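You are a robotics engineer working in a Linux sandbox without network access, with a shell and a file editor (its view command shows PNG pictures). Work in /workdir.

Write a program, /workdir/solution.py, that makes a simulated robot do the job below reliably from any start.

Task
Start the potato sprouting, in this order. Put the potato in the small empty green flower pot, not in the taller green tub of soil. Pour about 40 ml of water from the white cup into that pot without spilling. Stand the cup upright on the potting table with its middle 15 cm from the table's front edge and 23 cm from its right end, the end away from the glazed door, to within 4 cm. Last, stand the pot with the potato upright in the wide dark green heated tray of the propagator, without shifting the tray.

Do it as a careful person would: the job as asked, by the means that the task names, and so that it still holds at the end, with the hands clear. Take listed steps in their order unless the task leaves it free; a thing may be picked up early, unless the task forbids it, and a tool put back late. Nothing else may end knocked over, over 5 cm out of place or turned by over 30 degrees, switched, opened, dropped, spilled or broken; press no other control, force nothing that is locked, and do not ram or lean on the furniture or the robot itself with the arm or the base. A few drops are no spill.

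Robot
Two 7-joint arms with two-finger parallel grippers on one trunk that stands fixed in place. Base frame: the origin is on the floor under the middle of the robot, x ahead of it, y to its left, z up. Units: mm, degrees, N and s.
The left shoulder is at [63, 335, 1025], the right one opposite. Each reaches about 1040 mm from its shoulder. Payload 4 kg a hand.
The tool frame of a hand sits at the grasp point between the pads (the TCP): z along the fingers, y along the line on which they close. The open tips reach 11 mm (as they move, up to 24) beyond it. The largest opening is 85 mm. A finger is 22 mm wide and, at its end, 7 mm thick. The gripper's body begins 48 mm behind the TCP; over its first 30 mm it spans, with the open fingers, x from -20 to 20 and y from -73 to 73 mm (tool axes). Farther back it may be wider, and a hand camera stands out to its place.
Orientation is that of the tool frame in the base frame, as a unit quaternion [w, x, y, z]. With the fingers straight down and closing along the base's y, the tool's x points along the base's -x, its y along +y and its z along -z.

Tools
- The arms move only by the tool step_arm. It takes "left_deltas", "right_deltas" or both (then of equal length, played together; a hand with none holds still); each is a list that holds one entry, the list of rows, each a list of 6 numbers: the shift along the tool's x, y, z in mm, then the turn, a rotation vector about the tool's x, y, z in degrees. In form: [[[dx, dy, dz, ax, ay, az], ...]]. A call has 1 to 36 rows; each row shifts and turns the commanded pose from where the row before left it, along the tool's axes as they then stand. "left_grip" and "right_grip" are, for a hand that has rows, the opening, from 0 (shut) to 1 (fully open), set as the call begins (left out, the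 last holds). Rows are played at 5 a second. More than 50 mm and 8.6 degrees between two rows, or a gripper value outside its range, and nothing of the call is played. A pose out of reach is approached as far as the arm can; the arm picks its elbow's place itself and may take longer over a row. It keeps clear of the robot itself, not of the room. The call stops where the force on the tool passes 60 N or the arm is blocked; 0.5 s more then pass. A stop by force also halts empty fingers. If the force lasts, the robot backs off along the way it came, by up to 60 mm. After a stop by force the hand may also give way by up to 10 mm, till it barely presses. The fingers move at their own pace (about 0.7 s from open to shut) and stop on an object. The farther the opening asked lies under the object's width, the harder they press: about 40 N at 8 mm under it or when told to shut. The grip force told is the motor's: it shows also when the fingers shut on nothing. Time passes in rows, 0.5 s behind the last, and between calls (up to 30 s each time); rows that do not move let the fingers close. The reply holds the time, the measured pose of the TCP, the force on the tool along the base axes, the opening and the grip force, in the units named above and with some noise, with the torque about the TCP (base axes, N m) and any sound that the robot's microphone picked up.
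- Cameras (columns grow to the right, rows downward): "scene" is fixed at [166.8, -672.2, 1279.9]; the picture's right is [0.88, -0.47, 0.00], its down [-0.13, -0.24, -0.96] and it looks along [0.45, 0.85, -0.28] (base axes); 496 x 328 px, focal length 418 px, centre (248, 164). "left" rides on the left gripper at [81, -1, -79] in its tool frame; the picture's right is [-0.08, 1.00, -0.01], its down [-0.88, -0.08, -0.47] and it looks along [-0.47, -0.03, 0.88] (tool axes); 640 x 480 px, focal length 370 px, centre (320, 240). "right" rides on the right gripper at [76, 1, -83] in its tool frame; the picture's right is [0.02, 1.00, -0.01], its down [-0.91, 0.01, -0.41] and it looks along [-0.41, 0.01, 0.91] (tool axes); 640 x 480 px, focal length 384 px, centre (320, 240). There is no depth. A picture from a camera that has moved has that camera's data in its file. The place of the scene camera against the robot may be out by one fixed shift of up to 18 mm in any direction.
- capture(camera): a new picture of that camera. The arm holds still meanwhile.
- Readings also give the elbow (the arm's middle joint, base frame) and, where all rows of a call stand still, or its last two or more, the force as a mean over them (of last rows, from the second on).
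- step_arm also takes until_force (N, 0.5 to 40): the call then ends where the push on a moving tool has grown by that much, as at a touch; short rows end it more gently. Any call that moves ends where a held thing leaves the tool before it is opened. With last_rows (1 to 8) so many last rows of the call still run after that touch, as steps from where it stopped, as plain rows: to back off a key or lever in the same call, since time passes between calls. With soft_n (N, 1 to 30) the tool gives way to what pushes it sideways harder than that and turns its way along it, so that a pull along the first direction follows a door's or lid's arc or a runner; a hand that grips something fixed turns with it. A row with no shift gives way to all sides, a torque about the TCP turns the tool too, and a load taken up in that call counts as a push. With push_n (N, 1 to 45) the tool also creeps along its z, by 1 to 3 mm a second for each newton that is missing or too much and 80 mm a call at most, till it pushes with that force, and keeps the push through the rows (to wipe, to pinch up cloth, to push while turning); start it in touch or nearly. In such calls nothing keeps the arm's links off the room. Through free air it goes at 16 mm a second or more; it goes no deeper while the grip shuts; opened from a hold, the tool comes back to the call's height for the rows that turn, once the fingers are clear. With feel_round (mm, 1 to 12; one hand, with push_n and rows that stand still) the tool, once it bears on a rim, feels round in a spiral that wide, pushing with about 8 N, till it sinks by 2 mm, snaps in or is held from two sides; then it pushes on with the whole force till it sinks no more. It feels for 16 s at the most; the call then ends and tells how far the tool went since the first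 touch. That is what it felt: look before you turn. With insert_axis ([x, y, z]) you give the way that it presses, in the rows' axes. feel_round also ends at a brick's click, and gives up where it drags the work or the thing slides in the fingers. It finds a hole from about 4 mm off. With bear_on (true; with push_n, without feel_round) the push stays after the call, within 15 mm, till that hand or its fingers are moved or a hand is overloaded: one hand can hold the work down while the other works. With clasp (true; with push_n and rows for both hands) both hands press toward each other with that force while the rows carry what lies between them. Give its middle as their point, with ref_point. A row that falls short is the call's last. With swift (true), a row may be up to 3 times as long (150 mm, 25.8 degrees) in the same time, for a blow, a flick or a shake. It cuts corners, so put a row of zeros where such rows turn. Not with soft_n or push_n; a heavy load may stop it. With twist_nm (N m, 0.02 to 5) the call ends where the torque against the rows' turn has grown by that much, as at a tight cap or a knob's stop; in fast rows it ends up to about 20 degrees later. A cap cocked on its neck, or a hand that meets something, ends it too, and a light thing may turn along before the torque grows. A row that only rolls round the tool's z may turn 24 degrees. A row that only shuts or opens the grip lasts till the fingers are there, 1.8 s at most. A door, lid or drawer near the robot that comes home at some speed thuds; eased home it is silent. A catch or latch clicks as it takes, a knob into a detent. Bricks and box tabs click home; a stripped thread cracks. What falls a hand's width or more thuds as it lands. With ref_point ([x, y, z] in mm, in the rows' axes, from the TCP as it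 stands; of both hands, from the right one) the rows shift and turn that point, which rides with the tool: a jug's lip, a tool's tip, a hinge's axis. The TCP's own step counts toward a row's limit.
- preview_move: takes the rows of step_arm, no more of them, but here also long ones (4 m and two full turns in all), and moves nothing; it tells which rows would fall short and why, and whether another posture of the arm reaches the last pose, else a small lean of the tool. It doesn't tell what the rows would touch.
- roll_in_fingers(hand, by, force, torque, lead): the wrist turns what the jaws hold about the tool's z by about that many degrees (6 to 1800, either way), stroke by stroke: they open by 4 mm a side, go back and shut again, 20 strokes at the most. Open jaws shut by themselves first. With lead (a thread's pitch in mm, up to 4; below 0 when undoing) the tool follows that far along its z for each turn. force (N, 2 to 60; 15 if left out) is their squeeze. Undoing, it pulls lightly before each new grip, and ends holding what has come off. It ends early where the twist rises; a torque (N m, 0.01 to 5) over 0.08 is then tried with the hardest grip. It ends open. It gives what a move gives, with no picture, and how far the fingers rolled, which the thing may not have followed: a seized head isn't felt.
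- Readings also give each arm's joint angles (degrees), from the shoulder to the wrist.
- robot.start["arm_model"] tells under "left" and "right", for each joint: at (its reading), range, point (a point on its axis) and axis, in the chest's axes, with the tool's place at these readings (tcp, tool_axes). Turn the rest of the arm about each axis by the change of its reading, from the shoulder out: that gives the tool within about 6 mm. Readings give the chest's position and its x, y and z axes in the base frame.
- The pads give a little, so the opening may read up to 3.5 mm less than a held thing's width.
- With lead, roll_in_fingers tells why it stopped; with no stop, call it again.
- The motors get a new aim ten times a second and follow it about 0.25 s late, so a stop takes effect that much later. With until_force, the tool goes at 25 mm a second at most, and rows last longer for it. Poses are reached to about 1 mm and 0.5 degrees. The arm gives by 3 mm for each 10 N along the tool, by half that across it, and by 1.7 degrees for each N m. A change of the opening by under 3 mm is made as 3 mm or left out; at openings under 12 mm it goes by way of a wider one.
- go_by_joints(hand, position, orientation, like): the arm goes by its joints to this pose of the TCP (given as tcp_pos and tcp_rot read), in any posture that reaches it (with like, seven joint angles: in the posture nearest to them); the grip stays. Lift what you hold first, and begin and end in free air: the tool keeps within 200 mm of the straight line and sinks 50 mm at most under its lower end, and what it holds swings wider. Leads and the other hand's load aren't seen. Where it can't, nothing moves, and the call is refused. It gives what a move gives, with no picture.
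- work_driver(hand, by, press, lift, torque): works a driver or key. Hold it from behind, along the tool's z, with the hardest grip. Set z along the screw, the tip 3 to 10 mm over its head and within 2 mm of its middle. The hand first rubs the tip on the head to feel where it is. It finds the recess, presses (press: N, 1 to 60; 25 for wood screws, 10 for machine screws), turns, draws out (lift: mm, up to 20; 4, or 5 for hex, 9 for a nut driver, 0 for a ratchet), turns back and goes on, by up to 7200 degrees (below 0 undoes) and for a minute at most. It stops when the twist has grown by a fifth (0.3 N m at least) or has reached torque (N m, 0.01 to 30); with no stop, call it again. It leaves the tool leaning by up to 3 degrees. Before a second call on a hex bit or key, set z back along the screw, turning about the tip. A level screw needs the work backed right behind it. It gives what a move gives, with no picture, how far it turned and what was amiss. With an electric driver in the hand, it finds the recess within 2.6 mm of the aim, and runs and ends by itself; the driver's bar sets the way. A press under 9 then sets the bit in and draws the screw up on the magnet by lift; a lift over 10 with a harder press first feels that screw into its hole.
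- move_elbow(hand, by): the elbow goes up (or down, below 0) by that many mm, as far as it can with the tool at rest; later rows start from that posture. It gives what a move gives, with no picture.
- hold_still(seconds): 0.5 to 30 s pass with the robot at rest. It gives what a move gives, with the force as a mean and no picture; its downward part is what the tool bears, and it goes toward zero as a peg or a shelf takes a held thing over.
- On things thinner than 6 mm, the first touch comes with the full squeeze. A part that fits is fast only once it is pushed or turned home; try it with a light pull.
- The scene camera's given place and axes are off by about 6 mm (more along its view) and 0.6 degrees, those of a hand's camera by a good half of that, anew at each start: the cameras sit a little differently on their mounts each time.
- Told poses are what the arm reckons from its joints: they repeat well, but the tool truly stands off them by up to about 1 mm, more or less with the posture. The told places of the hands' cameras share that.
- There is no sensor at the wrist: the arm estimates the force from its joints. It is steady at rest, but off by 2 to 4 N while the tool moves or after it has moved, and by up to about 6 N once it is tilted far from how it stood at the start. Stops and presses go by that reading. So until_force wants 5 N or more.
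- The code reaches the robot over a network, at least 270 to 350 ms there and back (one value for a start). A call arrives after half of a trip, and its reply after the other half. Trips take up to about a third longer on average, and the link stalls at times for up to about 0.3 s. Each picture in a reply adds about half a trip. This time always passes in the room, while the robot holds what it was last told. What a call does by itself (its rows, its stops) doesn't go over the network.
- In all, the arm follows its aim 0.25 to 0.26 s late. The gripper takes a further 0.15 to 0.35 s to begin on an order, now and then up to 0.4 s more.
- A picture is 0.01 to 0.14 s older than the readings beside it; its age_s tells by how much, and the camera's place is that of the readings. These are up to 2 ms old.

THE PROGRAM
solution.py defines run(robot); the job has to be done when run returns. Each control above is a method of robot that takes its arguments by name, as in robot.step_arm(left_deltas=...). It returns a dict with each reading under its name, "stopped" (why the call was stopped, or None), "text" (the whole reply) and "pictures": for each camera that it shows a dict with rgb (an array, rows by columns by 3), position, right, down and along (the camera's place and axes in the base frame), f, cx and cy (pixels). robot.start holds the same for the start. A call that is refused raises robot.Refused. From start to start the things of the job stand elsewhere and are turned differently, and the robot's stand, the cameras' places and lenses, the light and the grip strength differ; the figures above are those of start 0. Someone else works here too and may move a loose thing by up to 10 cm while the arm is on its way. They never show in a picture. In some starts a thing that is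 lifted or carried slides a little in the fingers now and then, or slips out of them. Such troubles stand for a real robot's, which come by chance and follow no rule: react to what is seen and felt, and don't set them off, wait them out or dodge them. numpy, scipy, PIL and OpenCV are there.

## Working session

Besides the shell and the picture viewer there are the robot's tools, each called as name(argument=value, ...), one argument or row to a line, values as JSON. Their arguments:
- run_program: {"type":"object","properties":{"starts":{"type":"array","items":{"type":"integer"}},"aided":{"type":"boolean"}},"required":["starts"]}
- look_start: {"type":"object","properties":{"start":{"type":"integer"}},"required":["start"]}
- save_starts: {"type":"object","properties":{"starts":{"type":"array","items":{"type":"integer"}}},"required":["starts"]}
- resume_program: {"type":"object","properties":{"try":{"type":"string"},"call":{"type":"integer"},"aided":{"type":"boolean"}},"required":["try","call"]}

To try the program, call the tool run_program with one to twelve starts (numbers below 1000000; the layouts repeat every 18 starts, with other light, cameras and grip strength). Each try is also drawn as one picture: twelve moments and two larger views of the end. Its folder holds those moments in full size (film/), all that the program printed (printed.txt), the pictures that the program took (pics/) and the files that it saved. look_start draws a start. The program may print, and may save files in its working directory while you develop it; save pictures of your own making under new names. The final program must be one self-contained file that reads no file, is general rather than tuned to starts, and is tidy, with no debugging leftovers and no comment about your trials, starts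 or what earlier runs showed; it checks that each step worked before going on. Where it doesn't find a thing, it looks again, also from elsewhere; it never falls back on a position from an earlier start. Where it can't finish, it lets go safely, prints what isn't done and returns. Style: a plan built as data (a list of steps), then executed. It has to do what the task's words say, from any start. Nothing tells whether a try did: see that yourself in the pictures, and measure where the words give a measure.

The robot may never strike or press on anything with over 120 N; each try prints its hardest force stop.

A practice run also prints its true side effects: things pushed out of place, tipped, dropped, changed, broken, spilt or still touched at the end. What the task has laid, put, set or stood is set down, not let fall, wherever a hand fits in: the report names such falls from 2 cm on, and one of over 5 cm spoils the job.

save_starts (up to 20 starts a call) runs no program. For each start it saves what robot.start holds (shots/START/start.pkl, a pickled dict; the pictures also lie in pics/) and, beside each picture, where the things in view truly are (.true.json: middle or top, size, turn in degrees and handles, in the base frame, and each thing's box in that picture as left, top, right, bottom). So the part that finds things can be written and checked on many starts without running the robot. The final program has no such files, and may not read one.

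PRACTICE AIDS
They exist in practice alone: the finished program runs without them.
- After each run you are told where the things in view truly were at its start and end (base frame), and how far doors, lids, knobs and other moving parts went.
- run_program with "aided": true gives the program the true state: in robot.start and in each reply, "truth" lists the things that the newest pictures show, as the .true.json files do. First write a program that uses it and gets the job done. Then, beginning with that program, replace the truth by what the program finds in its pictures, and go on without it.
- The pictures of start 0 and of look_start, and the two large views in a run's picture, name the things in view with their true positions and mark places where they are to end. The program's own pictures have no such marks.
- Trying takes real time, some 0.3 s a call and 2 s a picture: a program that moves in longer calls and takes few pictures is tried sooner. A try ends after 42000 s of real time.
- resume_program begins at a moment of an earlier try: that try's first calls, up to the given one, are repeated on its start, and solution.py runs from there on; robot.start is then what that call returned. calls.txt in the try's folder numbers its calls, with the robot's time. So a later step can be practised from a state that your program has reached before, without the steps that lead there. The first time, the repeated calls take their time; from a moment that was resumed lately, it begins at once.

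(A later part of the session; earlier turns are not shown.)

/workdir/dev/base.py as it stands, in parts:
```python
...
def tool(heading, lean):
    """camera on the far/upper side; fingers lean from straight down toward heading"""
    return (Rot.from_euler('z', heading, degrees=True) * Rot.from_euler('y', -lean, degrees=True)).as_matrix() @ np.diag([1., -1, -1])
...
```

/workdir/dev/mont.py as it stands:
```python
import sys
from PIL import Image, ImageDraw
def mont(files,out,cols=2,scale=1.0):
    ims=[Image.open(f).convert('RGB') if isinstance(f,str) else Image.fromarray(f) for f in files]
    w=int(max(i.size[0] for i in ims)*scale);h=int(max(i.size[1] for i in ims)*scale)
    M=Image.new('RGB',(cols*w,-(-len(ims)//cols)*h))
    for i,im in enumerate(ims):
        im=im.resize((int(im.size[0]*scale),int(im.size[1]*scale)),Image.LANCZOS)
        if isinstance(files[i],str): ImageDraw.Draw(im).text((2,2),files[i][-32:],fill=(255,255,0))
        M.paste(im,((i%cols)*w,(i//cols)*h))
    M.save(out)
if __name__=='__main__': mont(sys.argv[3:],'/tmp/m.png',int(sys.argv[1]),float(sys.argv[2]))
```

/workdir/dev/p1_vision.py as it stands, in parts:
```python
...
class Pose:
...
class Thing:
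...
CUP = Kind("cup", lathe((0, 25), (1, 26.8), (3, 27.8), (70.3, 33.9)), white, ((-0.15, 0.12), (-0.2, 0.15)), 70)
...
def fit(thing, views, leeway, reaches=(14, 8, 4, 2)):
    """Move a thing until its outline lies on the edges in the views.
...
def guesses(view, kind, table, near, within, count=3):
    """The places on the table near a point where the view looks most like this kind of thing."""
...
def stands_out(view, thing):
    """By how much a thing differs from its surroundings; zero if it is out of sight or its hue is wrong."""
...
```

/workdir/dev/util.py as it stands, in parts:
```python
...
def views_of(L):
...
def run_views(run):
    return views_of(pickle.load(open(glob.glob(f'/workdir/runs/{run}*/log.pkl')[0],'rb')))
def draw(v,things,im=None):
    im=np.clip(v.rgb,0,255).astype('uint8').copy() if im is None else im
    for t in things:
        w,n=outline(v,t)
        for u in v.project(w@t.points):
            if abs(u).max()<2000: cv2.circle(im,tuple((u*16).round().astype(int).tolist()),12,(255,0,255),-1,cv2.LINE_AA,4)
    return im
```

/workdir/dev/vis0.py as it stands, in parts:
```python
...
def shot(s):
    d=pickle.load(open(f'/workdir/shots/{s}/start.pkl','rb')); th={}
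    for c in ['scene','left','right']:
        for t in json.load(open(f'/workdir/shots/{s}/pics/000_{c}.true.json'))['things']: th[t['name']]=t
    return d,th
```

```bash
cd /workdir; ls; ls dev runs; cat dev/p1_vision.py
```

```text
dev
pics
runs
shots
solution.py
start0
dev:
base.py
e1.py
e2.py
e3.py
mont.py
p1_vision.py
util.py
vis0.py

runs:
002_start0
004_start0
005_start0
006_start0
007_start0
"""Pot the potato, water it, put the cup aside and stand the pot in the propagator.

Lengths are in mm, angles in degrees and places in the base frame unless said otherwise.
"""
from dataclasses import dataclass, field, replace
from itertools import product
from typing import Callable

import cv2
import numpy as np
from scipy import ndimage
from scipy.optimize import brentq, least_squares, minimize
from scipy.spatial import ConvexHull
from scipy.spatial.transform import Rotation

UP = np.array([0.0, 0.0, 1.0])


# ---------------------------------------------------------------- geometry

def turn(vector):
    """The matrix of a rotation vector."""
    return Rotation.from_rotvec(np.asarray(vector, float), degrees=True).as_matrix()


def turn_vector(matrix):
    return Rotation.from_matrix(matrix).as_rotvec(degrees=True)


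def towards(heading):
    return np.array([np.cos(np.radians(heading)), np.sin(np.radians(heading)), 0.0])


def heading_of(vector):
    return float(np.degrees(np.arctan2(vector[1], vector[0])))


def wrap(angle):
    return (angle + 180.0) % 360.0 - 180.0


def apart(a, b):
    """Distance in plan."""
    return float(np.linalg.norm((np.asarray(a) - b)[:2]))


@dataclass
class Pose:
    at: np.ndarray
    axes: np.ndarray = field(default_factory=lambda: np.eye(3))

    def __matmul__(self, other):
        return Pose(self.outer(other.at), self.axes @ other.axes)

    def inverse(self):
        return Pose(-self.at @ self.axes, self.axes.T)

    def outer(self, points):
        """Points of this frame in the frame that holds it."""
        return np.asarray(points, float) @ self.axes.T + self.at

    def inner(self, points):
        return (np.asarray(points, float) - self.at) @ self.axes

    def shifted(self, by):
        return Pose(self.at + by, self.axes)

    @property
    def tilt(self):
        return float(np.degrees(np.arccos(np.clip(self.axes[2, 2], -1, 1))))


def ring(height, radius, count=48):
    angle = np.linspace(0, 2 * np.pi, count, endpoint=False)
    return np.stack([radius * np.cos(angle), radius * np.sin(angle), np.full(count, height)], -1)


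def box_corners(low, high):
    return np.array(list(product(*zip(low, high))), float)


def hand_boxes(opening):
    """The hand as boxes (low corner, high corner) in its tool frame."""
    y = opening / 2
    tip = np.sqrt(57.0 ** 2 - (y - 5.2) ** 2) - 32.0
    finger = [((-11, y, tip - 38), (11, y + 7, tip)),
              ((-8, y, tip - 44), (8, y + 14, tip - 11)),
              ((-14, y, tip - 62), (14, y + 18, tip - 37)),
              ((-19, 0, tip - 100), (19, y + 31, tip - 45))]
    mirrored = [((lo[0], -hi[1], lo[2]), (hi[0], -lo[1], hi[2])) for lo, hi in finger]
    return finger + mirrored


# ---------------------------------------------------------------- pictures

class View:
    """A hand camera's picture, with the camera's place and colour cast corrected."""

    def __init__(self, picture, tool, opening, mount=None, gain=1.0):
        axes = np.column_stack([picture[k] for k in ("right", "down", "along")])
        self.camera = Pose(np.array(picture["position"], float), axes) @ (mount or Pose(np.zeros(3)))
        self.tool = tool
        self.focal = picture["f"]
        self.centre = np.array([picture["cx"], picture["cy"]]) - 0.5
        self.rgb = (picture["rgb"] * gain).astype(np.float32)
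        covered = np.zeros(self.rgb.shape[:2], np.uint8)
        for box in hand_boxes(opening):
            self.paint(covered, tool.outer(box_corners(*box)))
        self.free = 1.0 - cv2.dilate(covered, np.ones((7, 7), np.uint8)).astype(np.float32)

    def project(self, points):
        seen = self.camera.inner(points)
        return self.centre + self.focal * seen[..., :2] / np.maximum(seen[..., 2:], 1.0)

    def paint(self, mask, points):
        cv2.fillConvexPoly(mask, cv2.convexHull(self.project(points).round().astype(np.int32)), 1)

    def pixels_per_mm(self, point):
        return self.focal / max(self.camera.inner(point)[2], 30.0)

    def shade(self, colour, blur=0.8):
        return cv2.GaussianBlur(colour(*cv2.split(self.rgb)).astype(np.float32), (0, 0), blur)


def sample(image, pixels):
    return ndimage.map_coordinates(image, [pixels[..., 1], pixels[..., 0]], order=1)


def pad_edges(inset):
    """Points along the edges of the pale sides of the open finger pads, in the tool frame."""
    inner, outer, back = 44.05 + inset, 49.25 - inset, -26.3 + inset
    edge = [(inner, z) for z in np.linspace(-24, 4, 10)] + [(outer, z) for z in np.linspace(-24, -2, 10)]
    edge += [(y, back) for y in np.linspace(45, 48.3, 6)]
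    return np.array([(11.0, side * y, z) for side in (-1, 1) for y, z in edge])


def calibrate(view):
    """How a camera truly sits on its bracket, and its white balance, from the fingers it sees."""
    pale = view.shade(lambda r, g, b: np.minimum(np.minimum(r, g), b), 1.0)

    def pixels(inset, shift, roll):
        seen = (view.camera.inner(view.tool.outer(pad_edges(inset))) - shift) @ turn(roll * UP)
        return view.project(view.camera.outer(seen))

    def contrast(gap, shift, roll):
        return sample(pale, pixels(gap, shift, roll)) - sample(pale, pixels(-gap, shift, roll))

    shifts = np.array(list(product(range(-10, 11), range(-10, 11), range(-18, 19))), float)
    best = np.r_[shifts[np.clip(contrast(1.0, shifts[:, None], 0.0), -30, 50).mean(1).argmax()], 0.0]
    for _ in range(2):
        options = {"initial_simplex": np.vstack([best, best + 0.4 * np.eye(4)]), "xatol": 0.01, "fatol": 0.01}
        best = minimize(lambda x: -contrast(0.3, x[:3], x[3]).mean(), best, method="Nelder-Mead", options=options).x
    grey = np.array([np.median(sample(plane, pixels(2.0, best[:3], best[3]))) for plane in cv2.split(view.rgb)])
    return Pose(best[:3], turn(best[3] * UP)), np.array([0.965, 1.0, 1.04]) * grey.mean() / grey


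# ---------------------------------------------------------------- things

class Kind:
    """The shape and colour of a sort of thing; its frame has the origin on the table under it.

    colour is a function of red, green and blue that is higher on the thing than round it. hue gives
    the ranges of log(red / green) and log(green / blue) on it, and waist the height where it is widest.
    """

    def __init__(self, name, points, colour=None, hue=None, waist=0.0, yaws=(0,), slack=1.5):
        self.name, self.points, self.colour, self.hue = name, points, colour, hue
        self.waist, self.yaws, self.slack = waist, yaws, slack
        self.faces = np.unique(ConvexHull(points).equations.round(4), axis=0)


@dataclass
class Thing:
    kind: Kind
    pose: Pose
    size: float = 1.0
    match: float = 0.0

    @property
    def at(self):
        return self.pose.at

    @property
    def points(self):
        return self.pose.outer(self.kind.points * self.size)

    @property
    def height(self):
        return self.kind.points[:, 2].max() * self.size

    @property
    def radius(self):
        return np.hypot(*self.kind.points[:, :2].T).max() * self.size

    def on_axis(self, share):
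        """The point at this share of its height."""
        return self.pose.outer(share * self.height * UP)

    def gap(self, points):
        """How far the nearest of these points is outside the thing, at least."""
        inner, faces = self.pose.inner(points) / self.size, self.kind.faces
        return float((inner @ faces[:, :3].T + faces[:, 3]).max(1).min() * self.size)


def lathe(*profile, count=48):
    return np.vstack([ring(height, radius, count) for height, radius in profile])


def green(r, g, b):
    return g - r


def white(r, g, b):
    return np.minimum(r, b) - 0.5 * np.maximum(r, g)


def yellow(r, g, b):
    return np.minimum(r, g) - 0.85 * b


def red(r, g, b):
    return r - 1.3 * g


def brown(r, g, b):
    return 400 * np.clip(np.log((r + 10) / (b + 10)), 0.08, 0.24)


BALL = lathe(*[(1 - np.cos(a), np.sin(a)) for a in np.linspace(0.1, np.pi - 0.1, 11)], count=24)
ASKEW = range(-15, 16, 3)

POTATO = Kind("potato", BALL * [32.5, 26, 24], yellow, ((-0.05, 0.4), (0.2, 1.3)), 24, range(0, 180, 30), 2.5)
POT = Kind("pot", lathe((0, 27.2), (58, 37.8), (72, 39.7)), green, ((-3, -0.4), (0.3, 2)), 72)
CUP = Kind("cup", lathe((0, 25), (1, 26.8), (3, 27.8), (70.3, 33.9)), white, ((-0.15, 0.12), (-0.2, 0.15)), 70)
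CLAY_POT = Kind("clay pot", lathe((0, 41), (87, 57), (108, 60)), red, ((0.4, 2), (0, 1.5)), 108, slack=2.5)
TUB = Kind("tub", lathe((0, 44), (120, 52)), green, ((-3, -0.3), (0.2, 2)), 120, slack=2.5)
TRAY = Kind("tray", np.vstack([ring(0, 8, 16) + corner for corner in box_corners((-98, -172, 0), (98, 172, 49))]),
            green, ((-1.2, -0.2), (0.05, 0.8)), 25, ASKEW, 2.5)
TABLE = Kind("table", box_corners((0, 0, -1), (1500, 1500, 0)), brown, ((-0.05, 0.4), (0.1, 0.8)), 0, ASKEW, 3.0)

# Parts of the propagator to keep clear of, in the frame of its tray.
FITTINGS = (Kind("grow light", box_corners((-50, -185, 320), (135, 185, 360))),
            Kind("dial", box_corners((-132, 83, 0), (-100, 117, 42))))


def round_hull(pixels, count):
    """Even samples round the hull of flat points: weights over the points, and outward normals."""
    first = cv2.convexHull(pixels.astype(np.float32), returnPoints=False).ravel()
    second = np.roll(first, -1)
    sides = pixels[second] - pixels[first]
    lengths = np.linalg.norm(sides, axis=1) + 1e-9
    ends = np.cumsum(lengths)
    along = (np.arange(count) + 0.5) * ends[-1] / count
    side = np.searchsorted(ends, along)
    share = (ends[side] - along) / lengths[side]
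    weights = np.zeros((count, len(pixels)))
    weights[np.arange(count), first[side]] = share
    weights[np.arange(count), second[side]] += 1 - share
    return weights, sides[side][:, ::-1] * [1, -1] / lengths[side, None]


def outline(view, thing):
    return round_hull(view.project(thing.points), 90)


def edges_near(view, shade, thing, reach):
    """Where the thing's colour ends within reach of its outline, for the part that is in plain sight."""
    weights, normals = outline(view, thing)
    pixels = view.project(weights @ thing.points)
    span = max(2.5, reach * view.pixels_per_mm(thing.points.mean(0)))
    offsets = np.arange(-span, span + 0.01, 0.25)
    lines = pixels[:, None] + offsets[:, None] * normals[:, None]
    inside, outside = lines - normals[:, None], lines + normals[:, None]
    clear = np.minimum(sample(view.free, inside), sample(view.free, outside)) > 0.99
    fall = (sample(shade, inside) - sample(shade, outside)) * clear
    best = (fall * (1 - 0.4 * (offsets / span) ** 2)).argmax(1)
    rows = np.arange(len(best))
    in_sight = clear[:, len(offsets) // 2]
    strong = in_sight & (fall[rows, best] > 3.0)
    return weights[strong], normals[strong], lines[rows, best][strong], in_sight


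def fit(thing, views, leeway, reaches=(14, 8, 4, 2)):
    """Move a thing until its outline lies on the edges in the views.

    leeway tells how far each of x, y, z, the turns about them and the size may be from the guess.
    The result's match is the share of the outline in sight that lies on an edge.
    """
    leeway, slack = np.array(leeway, float), thing.kind.slack
    loose = leeway > 0
    shades = [view.shade(thing.kind.colour) for view in views]

    def moved(amounts):
        change = np.zeros(7)
        change[loose] = amounts * leeway[loose]
        pose = Pose(thing.at + change[:3], turn(change[3:6]) @ thing.pose.axes)
        return Thing(thing.kind, pose, thing.size + change[6])

    def misses(amounts, found):
        points = moved(amounts).points
        return [((view.project(weights @ points) - pixels) * normals).sum(1) / view.pixels_per_mm(points.mean(0))
                for view, (weights, normals, pixels, _) in zip(views, found)]

    amounts = np.zeros(loose.sum())
    for reach in np.maximum(reaches, 1.5 * slack):
        found = [edges_near(view, shade, moved(amounts), reach) for view, shade in zip(views, shades)]
        amounts = least_squares(lambda a: np.concatenate(misses(a, found) + [np.tile(a / 4, 16)]), amounts,
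                                loss="cauchy", f_scale=reach / 4, max_nfev=12).x
    found = [edges_near(view, shade, moved(amounts), 4 * slack) for view, shade in zip(views, shades)]
    shares = [(np.abs(miss) < slack).sum() / max(in_sight.sum(), 0.4 * len(in_sight))
              for miss, (*_, in_sight) in zip(misses(amounts, found), found)]
    return replace(moved(amounts), match=float(min(shares)))


def guesses(view, kind, table, near, within, count=3):
    """The places on the table near a point where the view looks most like this kind of thing."""
    pitch, band = 2.0, 3.0 + np.ptp(kind.points[:, 0]) / 30
    waist = kind.points[np.abs(kind.points[:, 2] - kind.waist) < 26, :2]
    weights, normals = round_hull(waist, 40)
    margin = int((np.linalg.norm(waist, axis=1).max() + band) / pitch) + 2
    steps = np.arange(-within // pitch - margin, within // pitch + margin + 1) * pitch
    grid = np.stack(np.meshgrid(near[0] + steps, near[1] + steps, table + kind.waist, indexing="ij"), -1)[:, :, 0]
    pixels = view.project(grid)
    plan = np.where(sample(view.free, pixels) > 0.99, sample(view.shade(kind.colour, 1.5), pixels), np.nan)

    def at(offset):
        i, j = margin + np.round(offset / pitch).astype(int)
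        return plan[i:i + len(steps) - 2 * margin, j:j + len(steps) - 2 * margin]

    scores = []
    for yaw in kind.yaws:
        spin = turn(yaw * UP)[:2, :2]
        falls = np.array([np.clip(at(spin @ (p - band * n)) - at(spin @ (p + band * n)), -25, 25)
                          for p, n in zip(weights @ waist, normals)])
        scores.append(np.nansum(falls, 0) / np.maximum(np.isfinite(falls).sum(0), 0.7 * len(falls)))
    best, which = ndimage.gaussian_filter(np.max(scores, 0), 1.0), np.argmax(scores, 0)
    for _ in range(count):
        i, j = np.unravel_index(best.argmax(), best.shape)
        if best[i, j] < 4:
            return
        place = np.r_[grid[i + margin, j + margin, :2], table]
        yield Pose(place, turn(kind.yaws[which[i, j]] * UP))
        best[max(i - 12, 0):i + 13, max(j - 12, 0):j + 13] = 0


def stands_out(view, thing):
    """By how much a thing differs from its surroundings; zero if it is out of sight or its hue is wrong."""
    weights, normals = outline(view, thing)
    pixels = view.project(weights @ thing.points)
    step = normals * max(2.0, 1.5 * thing.kind.slack * view.pixels_per_mm(thing.points.mean(0)))
    clear = np.minimum(sample(view.free, pixels - step), sample(view.free, pixels + step)) > 0.99
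    if clear.mean() < 0.3:
        return 0.0
    inside, outside = (np.array([sample(plane, (pixels + side * step)[clear]) for plane in cv2.split(view.rgb)])
                       for side in (-1, 1))
    hues = np.median(-np.diff(np.log(inside + 2), axis=0), axis=1)
    if not all(low < hue < high for hue, (low, high) in zip(hues, thing.kind.hue)):
        return 0.0
    return float(np.quantile(thing.kind.colour(*inside) - thing.kind.colour(*outside), 0.25))


def spot(view, kind, table, near, within, size=1.0):
    """The thing of this kind that stands on the table near a point, or None."""
    leeway = [30, 30, 0, 0, 0, 60 * (len(kind.yaws) > 1), 0.03]
    for pose in guesses(view, kind, table, near, within):
        thing = fit(Thing(kind, pose, size), [view], leeway)
        if thing.match > 0.6 and abs(thing.size - 1) < 0.15 and stands_out(view, thing) > 5:
            return thing
    return None


# ---------------------------------------------------------------- water

CUP_FLOOR, CUP_RIM = 3.2, 70.3


def bore(height):
    """The inner radius of a cup of size 1."""
    return 25.8 + 7.2 * (height - CUP_FLOOR) / (CUP_RIM - CUP_FLOOR)


def water_below(level, tilt=0.0):
    """The ml in a cup of size 1 whose axis meets the water's surface at this height."""
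    height = np.linspace(CUP_FLOOR, CUP_RIM, 800)
    dry = np.clip((height - level) / (bore(height) * np.tan(np.radians(tilt)) + 1e-6), -1, 1)
    area = bore(height) ** 2 * (np.arccos(dry) - dry * np.sqrt(1 - dry ** 2))
    return area.mean() * (CUP_RIM - CUP_FLOOR) / 1000


def tilt_that_leaves(ml, cup):
    def excess(tilt):
        return water_below(CUP_RIM - bore(CUP_RIM) * np.tan(np.radians(tilt)), tilt) * cup.size ** 3 - ml

    return brentq(excess, 0, 85) if ml > 1 else 86.0


def water_in(view, cup):
    """The ml in an upright cup, from the line on its inner wall under which it looks darker and bluer."""
    levels = np.arange(0, CUP_RIM - 3, 0.25)
    wall = np.array([ring(level, bore(level), 90) for level in levels])
    eye = cup.pose.inner(view.camera.at) / cup.size
    at_rim = wall + (eye - wall) * (CUP_RIM - wall[..., 2:]) / (eye[2] - wall[..., 2:])
    pixels = view.project(cup.pose.outer(wall * cup.size))
    clear = (np.hypot(at_rim[..., 0], at_rim[..., 1]) < bore(CUP_RIM) - 1.5) & (sample(view.free, pixels) > 0.99)
    wet = sample(view.shade(lambda r, g, b: np.log(b + 5) - 1.25 * np.log(r + 5), 0.6), pixels)
    fall = -ndimage.gaussian_filter1d(wet, 3, axis=0, order=1)
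    clear = ndimage.minimum_filter1d(clear, 13, axis=0)
    line = (np.clip(fall, -0.03, 0.03) * clear).sum(1) / np.maximum(clear.sum(1), 30)
    return water_below(levels[line.argmax()]) * cup.size ** 3, line
```

```bash
cd /workdir; cat dev/util.py; cat dev/base.py; cat dev/e2.py; cat dev/e3.py; cat /tmp/a.py
```

```text
import sys; sys.path.insert(0,'/workdir/dev')
import pickle, json, numpy as np, cv2, glob
from p1_vision import *
from vis0 import shot, q2m
from mont import mont
np.set_printoptions(suppress=True,precision=2,linewidth=170)
def toolpose(r,h): return Pose(np.array(r[h+'_tcp_pos'],float),q2m(r[h+'_tcp_rot']))
def views_of(L):
    cal={};last={};out=[]
    for tag,r in L:
        last.update(r)
        for h,p in r.get('pictures',{}).items():
            if h=='scene': continue
            a=(p,toolpose(last,h),last[h+'_gripper_width'])
            if h not in cal: cal[h]=calibrate(View(*a))
            v=View(*a,*cal[h]); v.tag=tag; v.hand=h; v.truth={t['name']:t for t in r.get('truth') or []}; v.clock=last['clock']; out.append(v)
    return out
def run_views(run):
    return views_of(pickle.load(open(glob.glob(f'/workdir/runs/{run}*/log.pkl')[0],'rb')))
def draw(v,things,im=None):
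    im=np.clip(v.rgb,0,255).astype('uint8').copy() if im is None else im
    for t in things:
        w,n=outline(v,t)
        for u in v.project(w@t.points):
            if abs(u).max()<2000: cv2.circle(im,tuple((u*16).round().astype(int).tolist()),12,(255,0,255),-1,cv2.LINE_AA,4)
    return im
import numpy as np, cv2, pickle, time
from scipy.spatial.transform import Rotation as Rot, Slerp

def quat_to_mat(q):
    return Rot.from_quat([q[1], q[2], q[3], q[0]]).as_matrix()
def mat_to_quat(m):
    q = Rot.from_matrix(m).as_quat()
    return [float(q[3]), float(q[0]), float(q[1]), float(q[2])]
def tool(heading, lean):
    """camera on the far/upper side; fingers lean from straight down toward heading"""
    return (Rot.from_euler('z', heading, degrees=True) * Rot.from_euler('y', -lean, degrees=True)).as_matrix() @ np.diag([1., -1, -1])
class Rig:
    def __init__(s, robot):
        s.r = robot; s.last = dict(robot.start); s.log = []; s.truth = {}
        s.note(robot.start, 'start')
    def note(s, rep, tag=''):
        s.last.update(rep)
        for t in (rep.get('truth') or []):
            if isinstance(t, dict): s.truth[t['name']] = t
        s.log.append((tag, rep)); return rep
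    def pose(s, h):
        return np.array(s.last[h + '_tcp_pos'], float), quat_to_mat(s.last[h + '_tcp_rot'])
    def rows(s, h, way, mm=40, deg=8):
        p, R = s.pose(h); out = []
        for p1, R1 in way:
            p1 = np.array(p1, float)
            rv = Rot.from_matrix(R.T @ R1).as_rotvec(degrees=True)
            n = int(max(1, np.ceil(np.linalg.norm(p1 - p) / mm), np.ceil(np.linalg.norm(rv) / deg)))
            d = (p1 - p) / n
            for i in range(n):
                out.append([float(v) for v in np.r_[R.T @ d, rv / n]])
                R = R @ Rot.from_rotvec(rv / n, degrees=True).as_matrix()
            p = p1
        return out
    def go(s, h, *way, mm=40, deg=8, grip=None, tag='', **kw):
        rows = s.rows(h, way, mm, deg)
        for i in range(0, len(rows), 36):
            a = {h + '_deltas': [rows[i:i + 36]]}
            if grip is not None: a[h + '_grip'] = grip
            rep = s.note(s.r.step_arm(**a, **kw), tag)
            if rep['stopped']: break
        p, R = s.pose(h)
        print(tag, h, 't', rep['clock'], 'err', np.round(p - way[-1][0], 1), round(np.degrees(Rot.from_matrix(R.T @ way[-1][1]).magnitude()), 1), 'F', rep[h + '_force'], 'w', rep[h + '_gripper_width'], rep[h + '_gripper_force'], 'J', np.round(rep[h + '_joint angles']).astype(int), 'E', int(rep[h + '_elbow'][2]), (rep['stopped'] or '')[:60], [l for l in rep['text'].split('\n') if not l.startswith(('left','right','chest','clock','stop'))])
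        return rep
    def grip(s, h, g, n=5):
        rep = s.note(s.r.step_arm(**{h + '_deltas': [[[0] * 6] * n], h + '_grip': g}), 'grip')
        print('grip', h, g, rep[h + '_gripper_width'], rep[h + '_gripper_force'], rep[h + '_force'], rep['stopped'])
        return rep
    def snap(s, c, tag=''):
        return s.note(s.r.capture(camera=c), 'snap ' + tag)['pictures'][c]
    def save(s):
        pickle.dump([(t, {k: ({c: dict(p) for c, p in v.items()} if k == 'pictures' else v) for k, v in r.items()}) for t, r in s.log], open('log.pkl', 'wb'))

def U(h): return np.array([np.cos(np.radians(h)), np.sin(np.radians(h)), 0])
Z = np.array([0, 0, 1.])
def RV(v): return Rot.from_rotvec(v, degrees=True).as_matrix()
def run(robot):
    g = Rig(robot)
    T = g.truth
    z0 = T['potting table top']['top'][2]
    def foot(n): return np.r_[T[n]['centre'][:2], z0]
    def show(*ns): print('   TRUTH', [(n[-6:], T[n]['centre'], T[n]['yaw'], T[n]['tilt']) for n in ns])
    try:
        pr, Rr = g.pose('right')
        g.go('right', ([340, -300, 1200], tool(90, 0)), ([450, -380, 1200], tool(0, 25)), tag='corner'); g.snap('right')
        g.go('right', ([330, -420, 1280], tool(-20, 0)), tag='park')
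        pl, Rl = g.pose('left')
        g.go('left', (pl, tool(-90, 0)), ([400, 200, 1180], tool(0, 25)), tag='flip'); g.snap('left')
        h = (T['potato']['yaw'] + 110) % 180 - 110
        g.go('left', (foot('potato') + Z * 110, tool(h, 0)), tag='over'); g.snap('left')
        g.go('left', (foot('potato') + Z * 39, tool(h, 0)), mm=20, grip=70/85, tag='down')
        g.grip('left', 45/85)
        g.go('left', (foot('potato') + Z * 130, tool(h, 0)), mm=20, tag='up')
        g.go('left', (foot('nursery pot') + Z * 130, tool(-20, 0)), tag='over pot'); g.snap('left')
        g.go('left', (foot('nursery pot') + Z * 104, tool(-20, 0)), mm=10, tag='in')
        g.go('left', (foot('nursery pot') + Z * 95, tool(-20, 0)), mm=1.5, until_force=5, tag='in'); g.snap('left'); show('potato', 'nursery pot')
        g.grip('left', (g.last['left_gripper_width'] + 5) / 85); g.snap('left'); show('potato', 'nursery pot')
        p, R = g.pose('left')
        g.go('left', (p + Z * 70, R), mm=10, tag='out'); g.snap('left'); show('potato', 'nursery pot')
        L = 50; R = tool(-35, L)
        c = foot('degreaser cup') + Z * 42
        g.go('left', (c - 80 * R[:, 2] + 60 * Z, R), grip=1, tag='pre'); g.snap('left')
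        c = foot('degreaser cup') + Z * 42
        g.go('left', (c - 60 * R[:, 2], R), (c, R), mm=15, tag='at'); g.snap('left'); show('degreaser cup')
        g.grip('left', 57/85); g.snap('left'); show('degreaser cup')
        g.go('left', (c + Z * 20, R), mm=5, tag='lift'); g.snap('left'); show('degreaser cup')
        pot = foot('nursery pot'); H = 70; B = 30
        def pour(t):
            Q = RV(U(H + 90) * t)
            back = np.interp(t, [0, 30, 55, 90], [70, 50, 28, 24]); up = np.interp(t, [0, 30, 55, 90], [92, 92, 92, 88])
            lip = pot - U(H) * back + Z * up
            return lip - Q @ (U(H) * 33.5 + Z * 28), Q @ tool(H - B, L)
        g.go('left', pour(0), mm=10, deg=4, tag='by pot'); g.snap('left')
        t0 = 0
        for t in (30, 50, 58, 62, 66, 70, 74, 0, 78, 0, 82, 0, 88, 0):
            g.go('left', *[pour(a) for a in np.linspace(t0, t, int(abs(t - t0) / 3) + 3)[1:]], tag='tilt %d' % t); t0 = t
            g.snap('left', str(t))
            if t > 55: g.snap('scene'); rep = g.note(robot.hold_still(seconds=3)); print([l for l in rep['text'].split('\n') if not l.startswith(('left','right','chest','clock'))], rep['left_mean force']); g.snap('left', str(t))
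            show('degreaser cup')
        goal = np.array([557, -237, z0]); R = tool(-40, L)
        g.go('left', (goal + Z * 62, R), mm=15, deg=4, tag='carry')
        g.go('left', (goal + Z * 36, R), mm=1.5, until_force=5, tag='set'); g.snap('left'); show('degreaser cup')
        g.grip('left', 1); p, R = g.pose('left')
        g.go('left', (p - 90 * R[:, 2], R), mm=15, tag='off'); g.snap('left'); show('degreaser cup')
        g.go('left', (p - 90 * R[:, 2] + 100 * Z, R), ([400, 0, 1150], tool(-40, 20)), ([330, 400, 1200], tool(10, 0)), tag='park')
        R = tool(30, 40); c = foot('nursery pot') + Z * 40
        g.go('right', ([400, -250, 1180], tool(15, 15)), (c - 100 * R[:, 2] + 30 * Z, R), tag='pre'); g.snap('right')
        c = foot('nursery pot') + Z * 40
        g.go('right', (c - 70 * R[:, 2], R), (c, R), mm=15, tag='at'); g.snap('right'); show('potato', 'nursery pot')
        g.grip('right', 66/85); g.snap('right'); show('potato', 'nursery pot')
        g.go('right', (c + Z * 65, R), mm=10, tag='lift'); g.snap('right'); show('potato', 'nursery pot')
        tr = np.array(T['propagator tray']['top'])
        g.go('right', (tr + Z * 103, R), mm=15, tag='carry'); g.snap('right'); g.snap('scene')
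        g.go('right', (tr + Z * 55, R), mm=10, tag='lower')
        g.go('right', (tr + Z * 32, R), mm=1.5, until_force=5, tag='set'); g.snap('right'); show('potato', 'nursery pot')
        g.grip('right', 1); p, R = g.pose('right')
        g.go('right', (p - 110 * R[:, 2], R), mm=15, tag='off'); g.snap('right'); show('potato', 'nursery pot')
    finally:
        g.save()
def run(robot):
    g = Rig(robot)
    z0 = 902; pot = np.array([504, 42, z0]); H = 70; B = 30; L = 50
    try:
        def pour(t):
            Q = RV(U(H + 90) * t)
            back = np.interp(t, [0, 30, 45, 90], [70, 50, 0, 0]); up = np.interp(t, [0, 30, 45, 60, 75], [92, 100, 115, 102, 92])
            lip = pot - U(H) * back + Z * up
            return lip - Q @ (U(H) * 33.5 + Z * 28), Q @ tool(H - B, L)
        g.go('left', pour(0), mm=10, deg=4, tag='by pot')
        g.go('left', *[pour(a) for a in np.linspace(3, 45, 15)], tag='tilt')
        g.go('right', ([300, -350, 1250], tool(90, 0)), ([260, -280, 1200], tool(170, 0)), ([240, 40, 1130], tool(180, -5)), ([350, 90, 1020], tool(170, -35)), tag='watch')
        g.snap('right')
        t0 = 45
        for t in (50, 54, 58, 62, 66, 70):
            g.go('left', *[pour(a) for a in np.linspace(t0, t, 4)[1:]], tag='tilt %d' % t); t0 = t
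            g.snap('right', str(t)); g.snap('left', str(t))
            robot.hold_still(seconds=1.5); g.snap('right', str(t))
        g.go('left', *[pour(a) for a in np.linspace(70, 45, 8)[1:]], tag='back')
        g.go('right', ([240, 40, 1130], tool(180, -5)), ([260, -280, 1200], tool(170, 0)), ([300, -450, 1280], tool(90, 0)))
        g.go('left', *[pour(a) for a in np.linspace(45, 0, 12)[1:]], tag='back'); g.snap('left'); g.snap('scene')
        robot.hold_still(seconds=5); g.snap('left')
    finally:
        g.save()
import sys,time; sys.path.insert(0,'/workdir/dev')
from util import *
N={'potato':POTATO,'nursery pot':POT,'degreaser cup':CUP,'clay pot':CLAY_POT,'propagator tray':TRAY}
R={n:[] for n in N}; t0=time.time()
for s in range(36):
    d,th=shot(s); V=views_of([('',d)]); z0=th['potting table top']['top'][2]; w=[]
    for v in V:
        for n,k in N.items():
            c=np.array(th[n].get('centre',th[n].get('top')))
            t=spot(v,k,z0,v.tool.at+[250,0,0],450)
            tt=Thing(k,Pose(np.r_[c[:2],z0],turn((th[n]['yaw']+90*(k is TRAY))*UP)))
            vis=(sample(v.free,v.project(outline(v,tt)[0]@tt.points))>.99).mean()
            if t is None:
                if vis>0.6: print('miss',s,v.hand,n,round(vis,2))
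                continue
            e=(t.at-c)[:2]; ey=(heading_of(t.pose.axes[:,0])-heading_of(tt.pose.axes[:,0])+90)%180-90
            if np.hypot(*e)>8: print('far',s,v.hand,n,e,round(t.match,2),round(vis,2),round(stands_out(v,t))); continue
            R[n].append([*e,ey*(len(k.yaws)>1),t.size,t.match,stands_out(v,t)])
            if k is CUP:
                ml,line=water_in(v,t); w.append((v.hand[0],round(ml),round(1000*line.max())))
    print(s,w,end='; ')
print(time.time()-t0)
for n,r in R.items():
    r=np.array(r); print(n,len(r),'mean',r.mean(0),'sd',r.std(0),'min',r.min(0)[3:])
```

```bash
cd /workdir; cat > /tmp/b.py <<'E'
import sys,time; sys.path.insert(0,'/workdir/dev')
from util import *
ims=[]
for s in (20,24,31,3):
    d,th=shot(s); V=views_of([('',d)]); z0=th['potting table top']['top'][2]
    for v in V:
        c=np.array(th['degreaser cup']['centre'])
        ts=[]
        for g in guesses(v,CUP,z0,v.tool.at+[250,0,0],450,5):
            t=fit(Thing(CUP,g),[v],[30,30,0,0,0,0,.03]); ts.append(t)
            print(s,v.hand,(g.at-c)[:2],(t.at-c)[:2],round(t.size,2),round(t.match,2),round(stands_out(v,t)))
        t=fit(Thing(CUP,Pose(np.r_[c[:2],z0])),[v],[30,30,0,0,0,0,.03])
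        print('   true',(t.at-c)[:2],round(t.size,2),round(t.match,2),round(stands_out(v,t)))
        ims.append(draw(v,ts))
im=np.vstack([np.hstack(ims[i:i+2]) for i in range(0,8,2)])
cv2.imwrite('/tmp/m.png',cv2.resize(im,None,fx=.8,fy=.8,interpolation=cv2.INTER_AREA)[...,::-1])
E
python /tmp/b.py
```

```text
20 right [-207.9  -22.5] [-212.22  -23.28] 1.04 0.34 -1
20 right [-225.9  121.5] [-230.61  117.  ] 1.09 0.3 0
20 right [-217.9  147.5] [-223.95  146.81] 1.11 0.24 0
20 right [ 0.1 -0.5] [1.91 0.26] 1.03 1.0 62
20 right [-207.9  -50.5] [-209.89  -49.69] 1.0 0.2 0
   true [1.91 0.25] 1.03 1.0 62
20 left [-126.2  600. ] [-129.22  598.93] 1.07 0.2 -1
20 left [ 91.8 630. ] [115.5  646.88] 0.89 0.33 -1
20 left [-52.2 588. ] [-56.56 586.47] 1.02 0.34 0
20 left [-216.2  422. ] [-218.33  421.55] 1.05 0.33 0
20 left [ 15.8 642. ] [ 17.46 656.11] 0.99 0.29 -5
   true [1.46 5.62] 1.01 1.0 51
24 right [-184.   119.9] [-186.53  118.75] 1.04 0.31 1
24 right [120.   35.9] [117.46  41.08] 0.78 0.3 0
24 right [-180.   -26.1] [-181.81  -25.97] 1.04 0.4 1
24 right [-4.  -4.1] [-0.58 -1.32] 1.02 1.0 81
24 right [-190.    47.9] [-185.85   53.05] 0.96 0.41 0
   true [-0.58 -1.3 ] 1.02 1.0 81
24 left [-48.7 591.8] [-51.7  589.58] 1.12 0.17 -3
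24 left [-156.7  419.8] [-164.73  414.39] 1.15 0.4 0
24 left [-118.7  481.8] [-125.11  483.95] 0.98 0.29 0
24 left [-172.7  393.8] [-181.35  395.34] 1.02 0.33 0
24 left [-4.7  5.8] [-3.7  3.1] 1.02 1.0 51
   true [-3.7   3.09] 1.02 1.0 51
31 right [103.5  60.7] [136.92  71.82] 0.99 0.33 0
31 right [-218.5  142.7] [-222.8   147.61] 1.04 0.35 1
31 right [-228.5  108.7] [-230.42  111.54] 0.97 0.26 1
31 right [-2.5 -1.3] [1.95 0.78] 1.03 1.0 83
31 right [-310.5   72.7] [-312.62   74.72] 1.0 0.33 1
   true [1.95 0.79] 1.03 1.0 83
31 left [-271.1  682.9] [-272.43  683.61] 1.05 0.41 0
31 left [-171.1  650.9] [-162.05  643.91] 0.97 0.31 0
31 left [ 24.9 766.9] [ 16.99 762.75] 0.97 0.26 0
31 left [-175.1  354.9] [-177.29  364.04] 0.98 0.43 0
31 left [-199.1  922.9] [-193.42  927.94] 0.95 0.26 0
   true [0. 0.] 1.0 0.0 0
3 right [-5.2 -1.4] [0.4  0.11] 1.02 1.0 93
3 right [-191.2  208.6] [-186.91  205.8 ] 0.83 0.25 0
3 right [-215.2  140.6] [-219.98  137.88] 1.05 0.28 0
3 right [104.8  60.6] [107.16  66.04] 0.79 0.27 0
3 right [-205.2 -239.4] [-201.36 -245.36] 0.91 0.28 -1
   true [0.41 0.12] 1.02 1.0 93
3 left [-38.   40.6] [-36.25  48.11] 0.99 0.22 0
3 left [-44.  522.6] [-45.88 518.06] 1.03 0.31 0
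3 left [-246.   336.6] [-250.08  344.78] 1.02 0.36 0
3 left [-166.    46.6] [-167.68   46.48] 1.01 0.18 -2
3 left [-226.   362.6] [-227.8   361.54] 1.05 0.36 -1
   true [ 0.77 -1.21] 1.02 0.97 65
```

View /tmp/m.png

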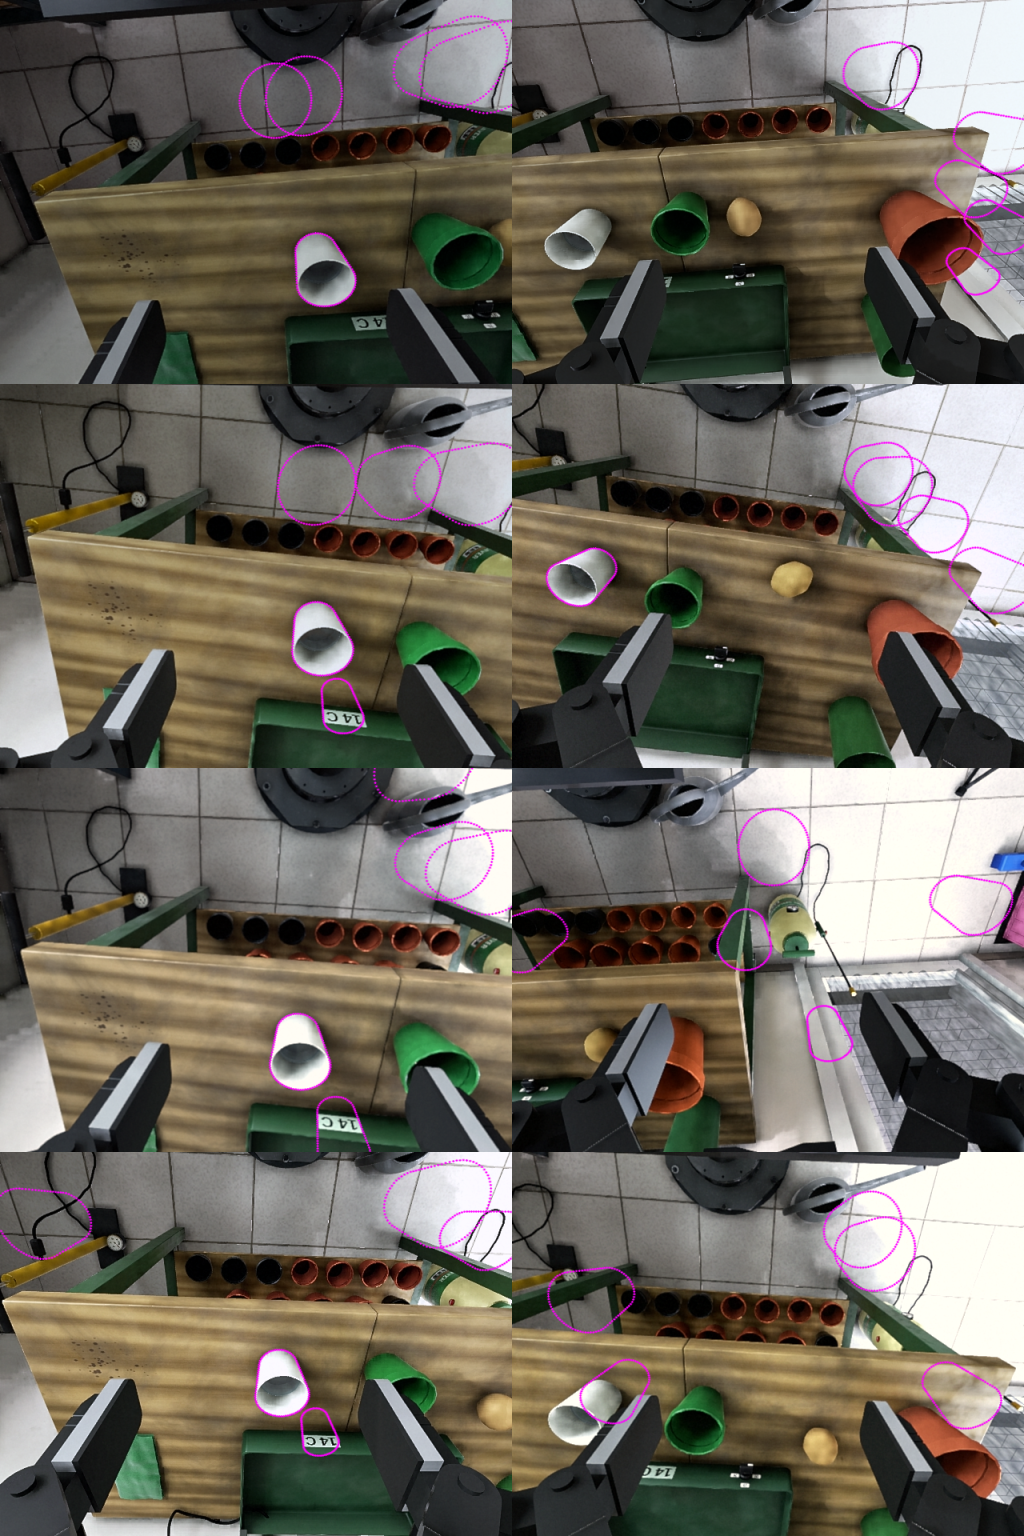

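```bash
cd /workdir; cat > /tmp/b.py <<'E'
import sys,time; sys.path.insert(0,'/workdir/dev')
from util import *
V=run_views('006')
print(len(V))
idx=[2,3,4,5,6,8,9,10,12,len(V)-9,len(V)-8,len(V)-7,len(V)-6,len(V)-4,len(V)-3,len(V)-1]
ims=[cv2.putText(np.clip(V[i].rgb*(0.6+0.4*V[i].free[...,None]),0,255).astype('uint8').copy(),str(i),(10,40),0,1.3,(255,0,255),3) for i in idx]
im=np.vstack([np.hstack(ims[i:i+4]) for i in range(0,16,4)])
cv2.imwrite('/tmp/m.png',cv2.resize(im,None,fx=.55,fy=.55,interpolation=cv2.INTER_AREA)[...,::-1])
d,th=shot(0)
for j in d['arm_model']['left']['joints'] if 'joints' in d['arm_model']['left'] else [d['arm_model']['left']]: print(j)
E
python /tmp/b.py
```

```text
45
{'at': [32.28, -0.58, 4.58, 75.6, 0.02, 105.05, 152.24], 'range': [[-175.0, 175.0], [-126.0, 126.0], [-175.0, 175.0], [2.0, 145.0], [-175.0, 175.0], [-117.0, 117.0], [-175.0, 175.0]], 'point': [[60.0, 330.0, -128.4], [62.9, 334.5, 0.0], [64.5, 341.1, 210.4], [59.7, 336.5, 420.7], [235.1, 237.3, 474.6], [325.6, 189.6, 502.0], [325.3, 189.5, 334.5]], 'axis': [[0.0, 0.0, -1.0], [0.534, 0.8455, 0.0], [-0.0085, 0.0054, 1.0], [0.4648, 0.8854, -0.0008], [0.8554, -0.4488, 0.2584], [0.4647, 0.8854, -0.0005], [-0.0014, 0.0002, -1.0]], 'slides': [False, False, False, False, False, False, False], 'tcp': [325.1, 189.5, 192.5], 'tool_axes': [[-1.0, -0.0012, 0.0014], [-0.0012, 1.0, 0.0002], [-0.0014, 0.0002, -1.0]]}
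```

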